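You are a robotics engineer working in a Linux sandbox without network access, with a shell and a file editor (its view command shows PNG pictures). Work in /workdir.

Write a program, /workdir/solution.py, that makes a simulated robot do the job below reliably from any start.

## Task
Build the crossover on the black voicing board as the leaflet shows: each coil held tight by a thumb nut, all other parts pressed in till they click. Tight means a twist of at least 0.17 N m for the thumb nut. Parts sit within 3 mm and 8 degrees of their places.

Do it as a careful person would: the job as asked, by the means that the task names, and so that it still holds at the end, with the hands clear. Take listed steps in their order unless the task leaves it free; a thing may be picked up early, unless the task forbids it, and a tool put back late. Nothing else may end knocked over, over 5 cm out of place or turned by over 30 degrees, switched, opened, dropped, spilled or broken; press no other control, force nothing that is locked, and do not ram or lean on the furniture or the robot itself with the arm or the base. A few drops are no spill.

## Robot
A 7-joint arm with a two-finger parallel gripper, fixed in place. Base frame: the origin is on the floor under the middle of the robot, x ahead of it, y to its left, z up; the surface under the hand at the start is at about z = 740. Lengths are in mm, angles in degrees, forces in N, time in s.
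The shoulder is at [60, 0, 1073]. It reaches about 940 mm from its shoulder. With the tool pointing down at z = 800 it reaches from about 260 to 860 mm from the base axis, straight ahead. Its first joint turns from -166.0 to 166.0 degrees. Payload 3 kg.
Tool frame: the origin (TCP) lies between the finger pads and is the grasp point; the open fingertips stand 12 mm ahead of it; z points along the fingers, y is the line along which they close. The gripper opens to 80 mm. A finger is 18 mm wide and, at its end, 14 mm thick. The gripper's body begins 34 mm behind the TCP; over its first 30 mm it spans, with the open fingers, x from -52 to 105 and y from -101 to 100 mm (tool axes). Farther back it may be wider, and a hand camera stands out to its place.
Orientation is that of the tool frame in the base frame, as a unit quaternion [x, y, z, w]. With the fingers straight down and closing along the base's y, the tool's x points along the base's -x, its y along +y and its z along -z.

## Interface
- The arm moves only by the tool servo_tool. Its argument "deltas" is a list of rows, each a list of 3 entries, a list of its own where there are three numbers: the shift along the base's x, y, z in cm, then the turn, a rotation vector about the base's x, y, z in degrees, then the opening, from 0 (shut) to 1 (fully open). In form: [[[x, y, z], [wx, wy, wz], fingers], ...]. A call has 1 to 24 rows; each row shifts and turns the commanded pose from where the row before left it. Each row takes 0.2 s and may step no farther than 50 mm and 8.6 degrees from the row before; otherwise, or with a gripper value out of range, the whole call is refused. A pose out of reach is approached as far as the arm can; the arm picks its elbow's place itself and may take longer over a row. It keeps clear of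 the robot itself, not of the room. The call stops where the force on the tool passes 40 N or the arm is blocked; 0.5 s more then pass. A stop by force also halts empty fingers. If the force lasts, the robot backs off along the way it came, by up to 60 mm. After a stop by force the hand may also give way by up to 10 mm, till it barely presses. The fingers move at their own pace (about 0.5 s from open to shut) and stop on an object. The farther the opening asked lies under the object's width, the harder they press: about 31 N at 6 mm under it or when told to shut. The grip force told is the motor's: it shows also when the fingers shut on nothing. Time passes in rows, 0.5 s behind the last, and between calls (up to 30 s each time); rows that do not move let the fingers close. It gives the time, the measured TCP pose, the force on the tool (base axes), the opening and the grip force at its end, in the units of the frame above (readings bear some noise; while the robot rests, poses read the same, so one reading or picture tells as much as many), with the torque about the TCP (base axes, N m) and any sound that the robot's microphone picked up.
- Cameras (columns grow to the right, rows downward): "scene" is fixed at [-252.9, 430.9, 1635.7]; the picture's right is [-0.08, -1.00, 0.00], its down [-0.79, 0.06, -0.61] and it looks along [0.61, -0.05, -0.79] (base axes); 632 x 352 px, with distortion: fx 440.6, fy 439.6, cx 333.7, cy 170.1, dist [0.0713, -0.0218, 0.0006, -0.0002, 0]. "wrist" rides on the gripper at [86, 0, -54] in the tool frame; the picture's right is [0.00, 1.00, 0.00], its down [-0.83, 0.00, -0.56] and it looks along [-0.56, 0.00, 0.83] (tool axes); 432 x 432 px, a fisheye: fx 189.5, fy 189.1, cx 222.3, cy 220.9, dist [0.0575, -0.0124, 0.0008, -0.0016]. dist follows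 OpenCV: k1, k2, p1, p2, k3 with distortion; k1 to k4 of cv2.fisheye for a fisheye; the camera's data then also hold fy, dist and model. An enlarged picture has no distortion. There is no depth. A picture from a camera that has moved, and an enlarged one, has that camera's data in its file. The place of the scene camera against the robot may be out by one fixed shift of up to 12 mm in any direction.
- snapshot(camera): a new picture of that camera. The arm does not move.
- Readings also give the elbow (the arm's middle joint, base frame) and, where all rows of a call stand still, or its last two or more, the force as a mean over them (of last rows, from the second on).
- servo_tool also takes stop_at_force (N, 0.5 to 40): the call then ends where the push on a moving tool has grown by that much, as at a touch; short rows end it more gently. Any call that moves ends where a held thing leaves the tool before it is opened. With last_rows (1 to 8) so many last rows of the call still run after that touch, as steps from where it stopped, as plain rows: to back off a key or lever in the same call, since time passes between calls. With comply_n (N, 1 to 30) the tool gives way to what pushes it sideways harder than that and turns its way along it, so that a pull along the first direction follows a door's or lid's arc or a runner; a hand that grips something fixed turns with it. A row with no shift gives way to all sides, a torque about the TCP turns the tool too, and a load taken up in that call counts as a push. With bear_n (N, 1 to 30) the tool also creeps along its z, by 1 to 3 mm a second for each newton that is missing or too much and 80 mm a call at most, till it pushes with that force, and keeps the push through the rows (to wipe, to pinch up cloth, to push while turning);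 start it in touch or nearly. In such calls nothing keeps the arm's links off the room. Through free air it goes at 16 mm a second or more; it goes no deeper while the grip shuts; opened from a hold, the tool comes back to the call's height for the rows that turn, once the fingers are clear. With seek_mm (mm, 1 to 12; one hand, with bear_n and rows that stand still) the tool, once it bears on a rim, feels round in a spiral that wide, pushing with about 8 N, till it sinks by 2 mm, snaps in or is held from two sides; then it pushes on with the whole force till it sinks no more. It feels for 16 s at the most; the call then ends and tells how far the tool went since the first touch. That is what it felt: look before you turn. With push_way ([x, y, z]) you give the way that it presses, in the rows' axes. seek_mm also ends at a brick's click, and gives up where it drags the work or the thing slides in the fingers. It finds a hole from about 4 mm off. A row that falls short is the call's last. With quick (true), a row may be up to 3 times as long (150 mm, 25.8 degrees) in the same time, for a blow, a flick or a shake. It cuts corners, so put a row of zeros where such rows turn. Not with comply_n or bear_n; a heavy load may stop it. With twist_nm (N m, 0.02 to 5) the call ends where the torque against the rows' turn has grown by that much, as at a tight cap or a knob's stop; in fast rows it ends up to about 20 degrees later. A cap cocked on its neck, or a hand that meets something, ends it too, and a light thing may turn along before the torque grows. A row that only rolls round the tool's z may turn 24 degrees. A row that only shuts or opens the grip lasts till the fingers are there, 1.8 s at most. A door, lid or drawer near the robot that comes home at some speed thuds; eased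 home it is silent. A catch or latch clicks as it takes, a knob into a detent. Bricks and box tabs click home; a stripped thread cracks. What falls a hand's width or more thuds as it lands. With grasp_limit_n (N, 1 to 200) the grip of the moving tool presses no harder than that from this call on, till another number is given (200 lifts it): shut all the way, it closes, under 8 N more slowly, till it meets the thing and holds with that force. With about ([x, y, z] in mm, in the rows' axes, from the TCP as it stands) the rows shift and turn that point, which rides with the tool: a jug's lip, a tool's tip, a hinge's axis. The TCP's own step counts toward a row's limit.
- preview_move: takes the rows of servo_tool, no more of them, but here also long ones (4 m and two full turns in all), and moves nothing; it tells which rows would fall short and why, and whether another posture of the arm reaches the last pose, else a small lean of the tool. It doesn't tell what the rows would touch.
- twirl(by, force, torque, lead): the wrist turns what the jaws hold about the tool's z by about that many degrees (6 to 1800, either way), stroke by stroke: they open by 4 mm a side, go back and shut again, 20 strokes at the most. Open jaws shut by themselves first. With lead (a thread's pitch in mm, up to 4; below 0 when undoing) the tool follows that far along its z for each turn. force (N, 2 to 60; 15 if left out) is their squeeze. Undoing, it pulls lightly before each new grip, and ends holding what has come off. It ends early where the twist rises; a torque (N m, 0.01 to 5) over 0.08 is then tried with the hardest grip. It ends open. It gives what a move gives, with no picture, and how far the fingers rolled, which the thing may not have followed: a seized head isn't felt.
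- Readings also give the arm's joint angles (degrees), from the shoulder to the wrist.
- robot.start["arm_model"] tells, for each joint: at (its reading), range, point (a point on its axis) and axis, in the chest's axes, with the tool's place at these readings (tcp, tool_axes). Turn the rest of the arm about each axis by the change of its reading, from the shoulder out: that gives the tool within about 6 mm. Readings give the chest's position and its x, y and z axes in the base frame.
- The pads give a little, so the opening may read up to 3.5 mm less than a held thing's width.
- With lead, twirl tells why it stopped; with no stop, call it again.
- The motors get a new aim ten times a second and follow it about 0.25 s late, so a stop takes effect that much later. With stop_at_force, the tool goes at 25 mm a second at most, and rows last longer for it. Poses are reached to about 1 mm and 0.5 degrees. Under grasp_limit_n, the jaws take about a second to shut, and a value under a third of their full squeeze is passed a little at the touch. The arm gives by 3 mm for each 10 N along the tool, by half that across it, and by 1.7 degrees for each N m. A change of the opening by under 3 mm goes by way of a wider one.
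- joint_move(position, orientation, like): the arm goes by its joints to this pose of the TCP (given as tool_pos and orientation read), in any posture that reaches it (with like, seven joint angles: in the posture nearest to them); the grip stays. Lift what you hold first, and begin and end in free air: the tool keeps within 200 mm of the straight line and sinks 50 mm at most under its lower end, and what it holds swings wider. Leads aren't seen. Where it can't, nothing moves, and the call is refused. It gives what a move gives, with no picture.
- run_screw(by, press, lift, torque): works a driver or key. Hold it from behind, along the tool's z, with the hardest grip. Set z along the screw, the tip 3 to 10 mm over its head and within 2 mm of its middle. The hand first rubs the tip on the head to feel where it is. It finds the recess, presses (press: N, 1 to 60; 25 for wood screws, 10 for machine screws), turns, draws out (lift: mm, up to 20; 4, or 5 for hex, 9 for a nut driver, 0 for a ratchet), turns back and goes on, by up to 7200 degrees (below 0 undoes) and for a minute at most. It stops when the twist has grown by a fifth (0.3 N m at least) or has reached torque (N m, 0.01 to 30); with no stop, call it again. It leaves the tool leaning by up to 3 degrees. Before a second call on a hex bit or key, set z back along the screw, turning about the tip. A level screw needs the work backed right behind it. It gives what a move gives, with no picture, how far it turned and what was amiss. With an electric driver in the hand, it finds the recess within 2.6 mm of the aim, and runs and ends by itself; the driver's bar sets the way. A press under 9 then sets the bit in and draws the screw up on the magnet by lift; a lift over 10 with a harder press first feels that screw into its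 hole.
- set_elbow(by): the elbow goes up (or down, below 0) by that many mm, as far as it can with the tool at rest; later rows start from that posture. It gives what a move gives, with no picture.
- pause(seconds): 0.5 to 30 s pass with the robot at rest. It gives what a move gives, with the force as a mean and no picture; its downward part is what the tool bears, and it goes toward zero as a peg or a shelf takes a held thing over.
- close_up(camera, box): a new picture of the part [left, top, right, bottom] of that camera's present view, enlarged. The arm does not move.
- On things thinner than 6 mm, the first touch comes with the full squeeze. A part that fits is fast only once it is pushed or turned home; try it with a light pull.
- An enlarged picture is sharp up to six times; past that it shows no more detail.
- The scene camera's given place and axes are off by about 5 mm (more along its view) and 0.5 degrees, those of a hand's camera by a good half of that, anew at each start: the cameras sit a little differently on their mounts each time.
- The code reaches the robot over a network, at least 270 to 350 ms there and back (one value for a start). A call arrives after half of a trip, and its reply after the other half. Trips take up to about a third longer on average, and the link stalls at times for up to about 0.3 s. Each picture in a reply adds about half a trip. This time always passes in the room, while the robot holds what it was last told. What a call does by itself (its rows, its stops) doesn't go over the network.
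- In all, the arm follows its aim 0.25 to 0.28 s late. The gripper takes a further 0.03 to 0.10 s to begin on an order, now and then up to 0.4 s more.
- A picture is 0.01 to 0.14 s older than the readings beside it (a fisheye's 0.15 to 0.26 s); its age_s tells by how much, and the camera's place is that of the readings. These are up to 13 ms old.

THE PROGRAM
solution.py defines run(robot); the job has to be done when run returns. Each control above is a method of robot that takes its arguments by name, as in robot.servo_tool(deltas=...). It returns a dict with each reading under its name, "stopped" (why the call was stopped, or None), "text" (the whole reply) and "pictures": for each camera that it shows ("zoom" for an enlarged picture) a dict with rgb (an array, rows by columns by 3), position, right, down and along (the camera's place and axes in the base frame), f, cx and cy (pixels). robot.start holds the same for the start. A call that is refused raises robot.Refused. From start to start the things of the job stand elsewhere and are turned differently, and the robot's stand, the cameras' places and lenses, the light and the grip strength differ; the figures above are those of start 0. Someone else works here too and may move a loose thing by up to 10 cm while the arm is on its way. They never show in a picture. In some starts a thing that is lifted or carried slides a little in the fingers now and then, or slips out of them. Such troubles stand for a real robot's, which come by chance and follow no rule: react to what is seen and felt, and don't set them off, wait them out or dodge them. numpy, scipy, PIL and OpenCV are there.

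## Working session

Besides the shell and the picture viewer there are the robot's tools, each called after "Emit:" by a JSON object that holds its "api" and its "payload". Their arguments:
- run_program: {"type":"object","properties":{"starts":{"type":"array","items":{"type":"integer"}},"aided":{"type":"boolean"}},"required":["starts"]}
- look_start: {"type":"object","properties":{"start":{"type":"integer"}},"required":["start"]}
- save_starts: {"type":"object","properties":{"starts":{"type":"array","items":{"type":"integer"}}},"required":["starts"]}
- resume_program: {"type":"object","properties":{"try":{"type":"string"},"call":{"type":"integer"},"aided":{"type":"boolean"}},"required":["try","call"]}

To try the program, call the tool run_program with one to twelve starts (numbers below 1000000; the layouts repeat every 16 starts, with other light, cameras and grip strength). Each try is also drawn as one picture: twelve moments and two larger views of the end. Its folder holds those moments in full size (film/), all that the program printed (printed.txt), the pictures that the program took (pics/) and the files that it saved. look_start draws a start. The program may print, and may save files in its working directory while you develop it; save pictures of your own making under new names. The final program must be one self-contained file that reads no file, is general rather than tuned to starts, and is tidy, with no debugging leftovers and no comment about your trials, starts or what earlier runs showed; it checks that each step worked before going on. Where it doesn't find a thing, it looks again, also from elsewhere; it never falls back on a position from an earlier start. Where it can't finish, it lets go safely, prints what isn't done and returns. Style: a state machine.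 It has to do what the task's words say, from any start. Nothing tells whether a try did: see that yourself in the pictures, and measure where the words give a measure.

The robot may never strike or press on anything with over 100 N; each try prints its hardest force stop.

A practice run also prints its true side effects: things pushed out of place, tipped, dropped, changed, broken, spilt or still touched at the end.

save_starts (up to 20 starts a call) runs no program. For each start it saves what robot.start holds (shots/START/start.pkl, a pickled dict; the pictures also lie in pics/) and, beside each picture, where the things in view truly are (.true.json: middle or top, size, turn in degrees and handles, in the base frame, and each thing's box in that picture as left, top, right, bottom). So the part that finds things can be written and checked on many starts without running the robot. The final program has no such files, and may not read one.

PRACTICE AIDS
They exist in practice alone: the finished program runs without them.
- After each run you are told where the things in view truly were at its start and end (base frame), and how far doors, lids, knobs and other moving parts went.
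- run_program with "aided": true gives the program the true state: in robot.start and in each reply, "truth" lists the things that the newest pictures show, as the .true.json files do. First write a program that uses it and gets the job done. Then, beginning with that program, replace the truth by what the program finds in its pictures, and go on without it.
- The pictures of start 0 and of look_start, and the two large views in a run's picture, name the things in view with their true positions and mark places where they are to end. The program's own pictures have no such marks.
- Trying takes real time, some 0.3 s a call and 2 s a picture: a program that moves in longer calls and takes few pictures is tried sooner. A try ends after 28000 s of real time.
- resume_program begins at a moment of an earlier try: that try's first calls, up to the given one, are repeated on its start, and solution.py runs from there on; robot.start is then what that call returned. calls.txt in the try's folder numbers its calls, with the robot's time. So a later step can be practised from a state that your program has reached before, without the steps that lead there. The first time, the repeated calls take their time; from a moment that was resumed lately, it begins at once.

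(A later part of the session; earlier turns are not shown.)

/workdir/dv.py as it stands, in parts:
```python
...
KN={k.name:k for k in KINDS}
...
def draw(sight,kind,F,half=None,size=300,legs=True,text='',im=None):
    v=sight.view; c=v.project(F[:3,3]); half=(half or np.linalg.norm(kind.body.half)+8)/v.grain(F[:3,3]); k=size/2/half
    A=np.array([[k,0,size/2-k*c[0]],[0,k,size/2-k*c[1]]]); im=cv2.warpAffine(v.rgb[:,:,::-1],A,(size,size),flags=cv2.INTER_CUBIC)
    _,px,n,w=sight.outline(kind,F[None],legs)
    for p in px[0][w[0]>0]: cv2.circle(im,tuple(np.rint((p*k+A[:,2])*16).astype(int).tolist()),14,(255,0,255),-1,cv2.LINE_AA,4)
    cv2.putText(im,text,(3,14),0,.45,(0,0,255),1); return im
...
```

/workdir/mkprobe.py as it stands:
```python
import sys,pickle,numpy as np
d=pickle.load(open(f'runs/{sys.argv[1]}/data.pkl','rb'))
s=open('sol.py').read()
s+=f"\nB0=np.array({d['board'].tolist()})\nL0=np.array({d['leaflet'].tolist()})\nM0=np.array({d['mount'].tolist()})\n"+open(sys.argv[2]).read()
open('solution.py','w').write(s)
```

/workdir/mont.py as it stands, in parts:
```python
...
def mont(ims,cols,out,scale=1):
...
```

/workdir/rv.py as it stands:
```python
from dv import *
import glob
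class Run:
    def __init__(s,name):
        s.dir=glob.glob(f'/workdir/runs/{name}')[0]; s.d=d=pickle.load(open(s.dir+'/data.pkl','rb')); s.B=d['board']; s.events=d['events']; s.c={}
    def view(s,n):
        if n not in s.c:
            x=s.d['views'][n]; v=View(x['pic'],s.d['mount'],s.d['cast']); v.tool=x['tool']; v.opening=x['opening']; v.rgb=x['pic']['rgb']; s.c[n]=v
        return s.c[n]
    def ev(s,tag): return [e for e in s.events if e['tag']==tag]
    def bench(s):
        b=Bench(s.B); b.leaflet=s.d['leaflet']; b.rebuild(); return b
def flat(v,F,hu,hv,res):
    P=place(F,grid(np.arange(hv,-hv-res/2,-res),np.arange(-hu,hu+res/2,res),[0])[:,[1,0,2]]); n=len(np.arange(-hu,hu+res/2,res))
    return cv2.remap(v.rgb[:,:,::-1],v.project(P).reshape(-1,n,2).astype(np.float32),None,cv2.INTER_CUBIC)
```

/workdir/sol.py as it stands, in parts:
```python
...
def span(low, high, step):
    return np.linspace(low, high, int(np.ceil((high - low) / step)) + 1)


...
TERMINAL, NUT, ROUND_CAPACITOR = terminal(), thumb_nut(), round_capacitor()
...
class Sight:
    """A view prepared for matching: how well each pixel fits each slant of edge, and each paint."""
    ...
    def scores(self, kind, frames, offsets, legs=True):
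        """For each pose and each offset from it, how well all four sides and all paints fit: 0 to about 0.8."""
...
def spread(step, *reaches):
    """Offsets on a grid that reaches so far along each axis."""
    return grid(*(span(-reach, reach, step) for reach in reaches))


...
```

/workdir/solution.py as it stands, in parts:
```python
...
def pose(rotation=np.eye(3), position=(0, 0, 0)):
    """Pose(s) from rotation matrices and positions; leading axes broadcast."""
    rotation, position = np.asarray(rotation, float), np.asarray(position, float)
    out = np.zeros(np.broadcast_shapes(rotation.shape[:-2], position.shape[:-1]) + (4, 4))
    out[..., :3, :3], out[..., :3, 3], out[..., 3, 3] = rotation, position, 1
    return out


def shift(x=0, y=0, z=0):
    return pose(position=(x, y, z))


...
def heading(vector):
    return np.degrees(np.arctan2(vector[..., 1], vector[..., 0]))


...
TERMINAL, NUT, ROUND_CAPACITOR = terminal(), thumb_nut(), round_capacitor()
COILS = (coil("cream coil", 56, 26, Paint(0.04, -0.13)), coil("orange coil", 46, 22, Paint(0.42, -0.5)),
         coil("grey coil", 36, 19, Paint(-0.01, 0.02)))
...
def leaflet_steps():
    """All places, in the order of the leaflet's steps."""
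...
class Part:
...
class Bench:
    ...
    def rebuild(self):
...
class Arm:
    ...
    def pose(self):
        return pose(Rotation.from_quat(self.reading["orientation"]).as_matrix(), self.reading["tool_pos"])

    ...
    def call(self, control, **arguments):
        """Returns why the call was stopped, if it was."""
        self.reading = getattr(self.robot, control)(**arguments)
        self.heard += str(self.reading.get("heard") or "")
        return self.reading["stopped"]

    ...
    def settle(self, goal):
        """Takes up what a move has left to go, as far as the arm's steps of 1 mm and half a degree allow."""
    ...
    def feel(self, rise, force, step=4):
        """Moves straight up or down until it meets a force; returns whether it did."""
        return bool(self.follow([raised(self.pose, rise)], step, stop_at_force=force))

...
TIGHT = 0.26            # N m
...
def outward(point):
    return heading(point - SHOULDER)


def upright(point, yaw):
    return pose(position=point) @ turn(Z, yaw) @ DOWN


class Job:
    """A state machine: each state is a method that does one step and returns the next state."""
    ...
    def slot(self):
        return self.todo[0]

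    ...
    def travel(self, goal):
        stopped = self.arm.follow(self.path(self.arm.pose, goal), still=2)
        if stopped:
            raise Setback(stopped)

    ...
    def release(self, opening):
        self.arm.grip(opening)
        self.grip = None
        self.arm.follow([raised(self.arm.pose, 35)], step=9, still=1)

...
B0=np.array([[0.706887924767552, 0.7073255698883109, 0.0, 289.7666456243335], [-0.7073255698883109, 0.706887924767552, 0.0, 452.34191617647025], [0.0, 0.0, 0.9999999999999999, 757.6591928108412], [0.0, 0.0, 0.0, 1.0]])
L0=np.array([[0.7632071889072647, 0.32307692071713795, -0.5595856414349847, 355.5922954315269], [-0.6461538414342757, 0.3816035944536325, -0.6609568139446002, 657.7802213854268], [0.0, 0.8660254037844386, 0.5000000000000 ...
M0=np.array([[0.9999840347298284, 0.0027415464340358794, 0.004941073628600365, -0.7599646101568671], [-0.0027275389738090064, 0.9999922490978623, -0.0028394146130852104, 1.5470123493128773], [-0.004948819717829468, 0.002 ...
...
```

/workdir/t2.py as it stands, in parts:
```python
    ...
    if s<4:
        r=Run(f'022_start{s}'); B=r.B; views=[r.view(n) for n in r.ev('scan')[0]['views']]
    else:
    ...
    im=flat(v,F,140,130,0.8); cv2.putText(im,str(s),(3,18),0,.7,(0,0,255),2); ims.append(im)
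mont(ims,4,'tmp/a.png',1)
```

View /workdir/runs/026_start6/film.png

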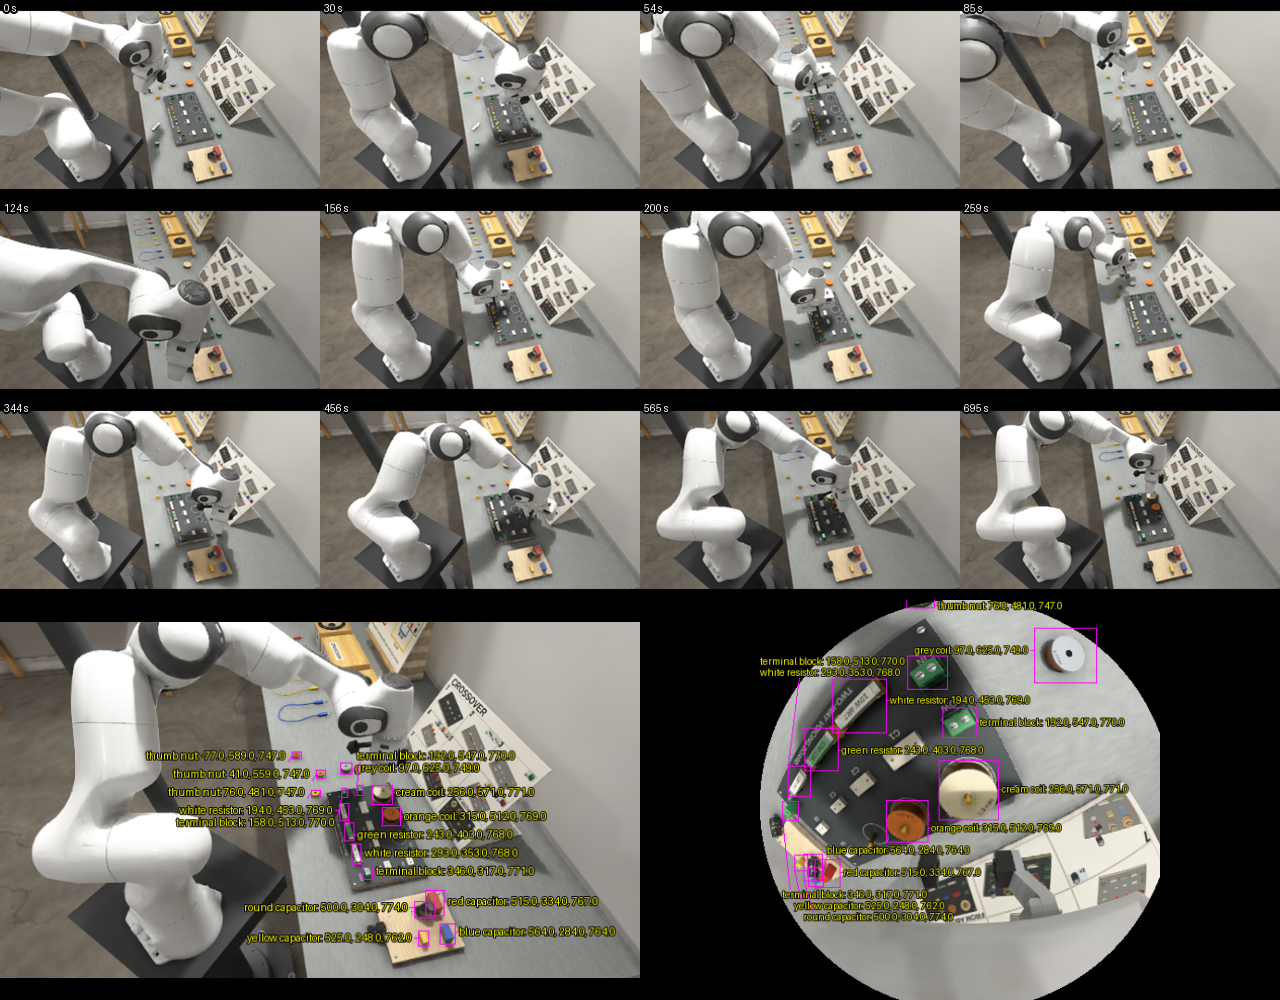

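```bash
cd /workdir; cat > tmp/p3.py <<'E'
np.set_printoptions(precision=1, suppress=True, linewidth=200)
def run(robot):
    robot.start=robot.snapshot(camera='wrist')
    j=Job(robot); j.bench=b=Bench(B0); b.leaflet=L0; b.rebuild(); arm=j.arm; j.eyes.mount=M0; j.eyes.cast=C0; arm.call('pause',seconds=0.5); j.surveyed=True
    S=leaflet_steps(); j.todo=S[9:]
    b.parts=[Part(s.kind,s.seat(B0),slot=s) for s in S[:8]]+[Part(NUT,shift(*p)) for p in ((76,481,747),(41,559,747))]+[Part(COILS[2],shift(97,625,749))]
    for lead in (1,4):
        seat=j.slot.seat(B0); stud=seat[:3,3]+8*Z
        def say(tag,r=None):
            t=arm.reading['truth']; n=min([x for x in t if x['name']=='thumb nut'],key=lambda x:np.linalg.norm(x['centre']-stud))
            print(tag,(r or '')[:40],arm.reading['time_s'],arm.pose[:3,3]-stud,arm.reading.get('fingers rolled'),arm.reading.get('heard') or '',n['centre']-seat[:3,3],n['yaw'],n['tilt'])
        st=j.choose
        while st!=j.tighten: st=st()
        arm.opening=36
        over=upright(stud+26*Z,outward(stud)+45); j.travel(over); arm.settle(over); robot.snapshot(camera='wrist'); arm.feel(stud[2]+5-arm.height,6)
        arm.settle(upright(stud+5*Z,heading(arm.pose[:3,1])-90)); say('start')
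        for i,by in enumerate((100,100,100,240,240,360,360)):
            say('tw',arm.call('twirl',by=by,force=15,torque=TIGHT,lead=lead if i<3 else 1))
        j.release(36); j.todo.pop(0)
    print(arm.reading['text'][-300:])
E
sed -i "s/\\\\nM0=np.array/\\\\nC0=np.array({d['cast'].tolist()})\\\\nM0=np.array/" mkprobe.py; python3 mkprobe.py 022_start6 tmp/p3.py; grep -n "^C0" solution.py
```

```text
1593:C0=np.array([0.0, 0.028786305338144302, -0.042028337717056274])
```

Emit:
{"api": "resume_program", "payload": {"try": "022_start6", "call": 287, "aided": true}}

```text
start 6: the program ran to its end; ended at 1086 s after 68 calls; force stops 0; side effects: none; picture: runs/027_start6/film.png
truly, at the start (base frame, mm): cream coil middle [87.0, 835.0, 753.0], turned -37.0 degrees; orange coil middle [184.0, 688.0, 751.0], turned -46.0 degrees; grey coil middle [97.0, 625.0, 749.0], turned 45.0 degrees; white resistor middle [15.0, 623.0, 746.0], turned 146.0 degrees; green resistor middle [0.0, 481.0, 746.0], turned -141.0 degrees; white resistor middle [188.0, 302.0, 746.0], turned -97.0 degrees; terminal block middle [250.0, 223.0, 752.0], turned 40.0 degrees; terminal block middle [419.0, 515.0, 752.0], turned -88.0 degrees; terminal block middle [488.0, 436.0, 752.0], turned -135.0 degrees; thumb nut middle [76.0, 481.0, 747.0], turned -46.0 degrees; thumb nut middle [41.0, 559.0, 747.0], turned 85.0 degrees; thumb nut middle [-77.0, 589.0, 747.0], turned 71.0 degrees; red capacitor middle [515.0, 334.0, 767.0], turned -44.0 degrees; blue capacitor middle [564.0, 284.0, 764.0], turned -45.0 degrees; yellow capacitor middle [525.0, 248.0, 762.0], turned -45.0 degrees; round capacitor middle [500.0, 304.0, 774.0], turned -54.0 degrees
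truly, at the end (base frame, mm): cream coil middle [256.0, 571.0, 771.0], turned 160.0 degrees; orange coil middle [315.0, 512.0, 769.0], turned -89.0 degrees; grey coil middle [97.0, 625.0, 749.0], turned 45.0 degrees; white resistor middle [293.0, 353.0, 768.0], turned 135.0 degrees; green resistor middle [243.0, 403.0, 768.0], turned -45.0 degrees; white resistor middle [194.0, 453.0, 769.0], turned -45.0 degrees; terminal block middle [158.0, 513.0, 770.0], turned -45.0 degrees; terminal block middle [346.0, 317.0, 771.0], turned -45.0 degrees; terminal block middle [192.0, 547.0, 770.0], turned -45.0 degrees; thumb nut middle [256.0, 571.0, 793.0], turned -140.0 degrees; thumb nut middle [315.0, 513.0, 789.0], turned 123.0 degrees; thumb nut middle [-77.0, 589.0, 747.0], turned 71.0 degrees; red capacitor middle [515.0, 334.0, 767.0], turned -44.0 degrees; blue capacitor middle [564.0, 284.0, 764.0], turned -45.0 degrees; yellow capacitor middle [525.0, 248.0, 762.0], turned -45.0 degrees; round capacitor middle [500.0, 304.0, 774.0], turned -54.0 degrees
start  745.9 [ 0.2 -0.1  5.3] None  [ 0.1 -0.1  6.3] -87.0 0
tw  754.0 [ 0.5 -0.4  4. ] 100.0  [ 0.1 -0.1  6.3] 174.0 0
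tw  768.7 [0.  0.4 4.3] 100.0  [ 0.1 -0.1  5.3] 75.0 0
tw  783.2 [ 0.8 -0.   3.8] 100.0  [ 0.1 -0.1  5.3] -20.0 0
tw  810.8 [-0.1 -0.3  3.5] 240.0  [ 0.1 -0.1  4.3] 101.0 0
tw  829.7 [-0.6  0.6  3.3] 240.0  [ 0.1 -0.1  4.3] -140.0 0
tw  858.9 [0.3 0.3 2.5] 360.0  [ 0.1 -0.1  3.3] -140.0 0
tw  887.7 [0.2 0.4 2.1] 360.0  [ 0.1 -0.1  2.3] -140.0 0
start  940.5 [-0.  -0.   4.5] None  [0.5 0.6 6.3] -167.0 0
tw  948.6 [0.4 0.5 4. ] 100.0  [0.5 0.6 6.3] 93.0 0
tw  963.3 [0.2 0.1 3.2] 100.0  [0.5 0.6 5.3] -7.0 0
tw  977.7 [ 0.4 -0.4  3. ] 100.0  [0.5 0.6 5.3] -107.0 0
tw  1005.3 [0.2 0.1 2.8] 240.0  [0.5 0.6 4.3] 12.0 0
tw  1024.2 [-0.1  0.3  2.3] 240.0  [0.5 0.6 4.3] 131.0 0
tw  1053.7 [0.8 0.1 1.7] 360.0  [0.5 0.6 3.3] 128.0 0
tw  1082.3 [0.5 0.1 1.4] 360.0  [0.5 0.6 2.3] 123.0 0
0.01, -0.03, 0.01]
gripper_width: 35.9
grasp_force: 0.1
joint angles: [68.7, 25.9, -5.1, 122.5, 6.2, 31.7, 71.9]
elbow: [145.1, 193.9, 1320.0]
joints allow a turn about the tool's z of: [80.0, -320.0]
chest position: [0.1, -0.0, 1073.0]
chest axes: [[1.0, 0.0, 0.0], [0.0, 1.0, 0.0], [0.0, 0.0, 1.0]]
```

```bash
cd /workdir; for s in 0 3 5 6 11; do python3 - $s <<'E'
import sys,re
L=open(f'runs/022_start{sys.argv[1]}/log.txt').read().split('\n')
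for i,l in enumerate(L):
    if l.startswith('> tighten') and 'recover' not in L[i-1]:
        k=i
        while not L[k].startswith('> insert'): k-=1
        ins=[x for x in L[k+1:i] if 'FORCE' in x or 'bear' in x]
        m=i
        while 'is in place' not in L[m]: m+=1
        tot=sum(float(re.search(r'w [\d.]+ +([\d.]+)',x).group(1)) for x in L[i:m] if 'twirl' in x)
        first=[x for x in L[i:m] if 'twirl' in x][0]
        print(sys.argv[1],tot,' || '.join(re.sub(r' +',' ',x.split(' F ')[0]) for x in ins), '| rel', L[i-1].split('F')[0].split('[')[1], first.split('F')[0].split('[')[1])
E
done
```

```text
0 2395.0  servo 10 [-0.06 -0.27 6.91] [ 0.17 -0.28 0.09] | rel 328.  500.1 840.5]  327.3 500.9 800.8] 
0 3248.0  servo 9 [-0.36 -0.07 5.9 ] [ 0.16 0.02 -0.02] | rel 385.6 440.7 834. ]  385.6 442.5 798. ] 
0 2205.0  servo 9 [-0.61 -0.27 5.9 ] [-0. 0.04 0.1 ] | rel 434.3 391.3 831.9]  435.  392.1 795.5] 
3 4390.0  servo 9 [-0.27 0.03 6.1 ] [0. 0. 0.19] | rel 326.1 571.1 839. ]  326.9 571.1 801.3] 
3 2756.0  servo 10 [0.72 0.05 5.8 ] [-0.1 0.05 -0.02] | rel 385.3 512.4 835. ]  385.3 512.4 798.2] 
3 2745.0  servo 9 [-0.08 0.08 6.4 ] [-0.11 -0.1 0.03] | rel 434.9 462.9 833.1]  435.1 462.7 794.2] 
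5 2593.0  servo 9 [-0.24 0.39 6. ] [-0.35 0.22 0.02] | rel 633.5 224.  840.7]  634.9 223.7 802.1] 
5 2613.0  servo 9 [ 0.34 -0.19 6.3 ] [0.2 0.07 0.38] | rel 634.7 140.9 837. ]  634.9 139.8 796.7] 
5 2427.0  servo 9 [-0.37 0.25 5.6 ] [ 0.17 0.08 -0.24] | rel 634.4  69.4 833.6]  634.8  69.8 795.9] 
6 8817.0  servo 9 [-0.32 -0.2 6.2 ] [ 0.1 -0.1 -0.05] | rel 255.4 571.1 840.6]  255.7 571.5 802. ] 
6 2456.0  servo 9 [0.06 0.26 6.1 ] [-0.13 -0.1 -0.27] | rel 313.9 512.5 836.5]  315.4 513.  797.6] 
6 3892.0  servo 9 [-0.08 0.02 6.2 ] [ 0.11 -0.37 -0.1 ] | rel 363.9 463.6 832.2]  364.  463.  794.4] 
11 2779.0  servo 9 [-0.27 0.38 10.6 ] [-0.28 0.24 -0.33] ||  servo 8 bear_n=8 seek_mm=4 [ 0.09 -0.25 5.2 ] [-0.27 0.13 -0.45] | rel 361.7 678.3 837.3]  362.1 677.5 801.7] 
11 3283.0  servo 9 [0.21 0. 6. ] [ 0.23 -0.13 -0.04] | rel 419.2 618.5 836.2]  420.7 618.7 797.7] 
11 4509.0  servo 9 [ 0.26 -0.07 6. ] [-0.03 -0.22 -0.1 ] | rel 469.4 568.9 832.8]  470.4 569.2 793.8] 
```

```bash
cd /workdir; cat > t4.py <<'E'
from rv import *
ims=[]
for s in (0,3,5,6,11):
    r=Run(f'022_start{s}')
    for e in r.ev('check'):
        k=KN[e['kind']]; v=r.view(e['views'][0]); seat=e['start']; hs=span(-3,16,1)
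        S=Sight(v,seat[:3,3],0.5,held=True)
        sc=S.scores(k,pose(position=np.outer(hs,Z))@seat,spread(0.5,0.5,0.5,0),legs=False).max(1)
        if k in (ROUND_CAPACITOR,NUT) or s==0: print(s,k.name[:9],(sc*100).astype(int))
        if k is ROUND_CAPACITOR and s in (3,6): ims.append(draw(S,k,seat,legs=False,text=str(s)))
mont(ims,4,'tmp/a.png')
E
python3 t4.py
```

```text
0 white res [22 24 41 49 50 46 32 33 41 43 38 29 33 31 25 25 22 19 18 13]
0 green res [28 26 31 55 55 58 42 41 45 45 42 34 39 37 41 34 24 24 24 22]
0 white res [27 27 36 53 55 54 50 43 46 38 29 44 46 43 35 27 23 32 24 15]
0 terminal  [17 24 43 48 39 21 11 13 23 29 29 22 18 18 23 21 21 11  9  8]
0 terminal  [21 31 50 50 51 29 22 24 24 18 21 22 20 16 24 29 28 16 17 17]
0 terminal  [19 26 40 43 41 38 20 16 16 16 16 17 23 29 30 23 10  8  8  8]
0 cream coi [24 32 49 58 56 48 26 19 20 24 24 23 17 15 11  9  5  4  3  3]
0 orange co [34 53 63 66 63 38 21 18 18 18 16 14 11 11 12 13 12 11 10 10]
0 grey coil [23 29 45 55 55 51 35 21 15 11 11  9  5  1  2  1  1  1  1  2]
0 thumb nut [31 53 60 57 54 40 23 12 11 19 18 19 10  6  2  2  2  2  3  2]
0 thumb nut [29 52 72 74 72 54 29 15 12 14 24 24 24 15  6  0  0  1  1  1]
0 thumb nut [35 55 67 65 59 41 17  8 12 25 26 25 17  9  4  0  1  1  1  1]
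0 red capac [19 13 23 54 81 78 60 29 16 12 19 18 16 15 11 12 12 11 14 21]
0 blue capa [18 19 29 51 72 72 70 40 26 19 19 18 17 17 16 15 16 17 15 13]
0 yellow ca [15 15 20 68 74 49 17 17 16 30 16 15 27 25 16 22 29 18 16 15]
0 round cap [27 38 53 53 47 41 28 21 19 18 19 20 18 12  8 12 13 16 17 13]
0 round cap [33 33 37 41 48 33 28 20 17 10 21 27 30 18  9  8 22 18  7 16]
3 thumb nut [24 38 55 57 55 45 26 13  8 13 18 16 14  6  4  3  0  1  1  1]
3 thumb nut [27 47 63 65 61 42 20  9  6 14 20 18 17 10  5  2  1  1  2  2]
3 thumb nut [26 46 67 68 68 46 20 10 10 19 25 24 19  9  4  1  1  2  2  3]
3 round cap [31 36 31 30 26 28 27 28 31 32 33 36 37 36 37 37 34 33 32 31]
3 round cap [32 27 24 26 43 51 45 30 23 33 30 28 31 23 12 14  9  8  8 11]
5 thumb nut [23 35 52 54 53 51 41 25 12  9 15 15 14 11 10  5  0  1  1  2]
5 thumb nut [22 36 55 70 69 67 43 19 10 10 17 24 22 21 13  9  3  1  1  1]
5 thumb nut [30 49 67 72 71 61 31 14  8 13 25 25 26 23 17  8  2  1  2  2]
5 round cap [25 31 41 53 53 47 45 31 25 23 16 14 13 13 11 10 11 12 13 14]
5 round cap [15 27 29 41 47 47 30 20 17 17  8 20 20 11 15 15 23 15 16 18]
6 thumb nut [29 50 62 60 58 45 26 15 10 15 18 19 13 11  5  1  0  1  3  3]
6 thumb nut [37 56 66 66 62 42 18 10 15 22 25 25 20 12  4  0  0  1  1  1]
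6 thumb nut [36 54 64 64 63 49 18  9  8 18 24 22 20 13 10  5  3  3  3  2]
6 round cap [58 50 45 42 40 42 44 45 43 45 45 43 41 40 38 37 34 32 28 24]
6 round cap [18 12 25 50 45 18 36 35 17 11 14 12 10  7 10  7  9  9  6  8]
11 thumb nut [18 31 55 56 57 47 27 12  8 11 12 12 12  9  2  1  1  1  1  1]
11 thumb nut [27 47 60 65 59 37 16  7  5 15 17 16 10  5  1  1  1  1  1  1]
11 thumb nut [22 40 60 63 64 53 32 13 10 12 27 27 26 16  9  2  1  1  1  1]
11 round cap [29 31 28 40 63 44 20 29 36 22 14 19 14 11 11 10 11 12 10  9]
```

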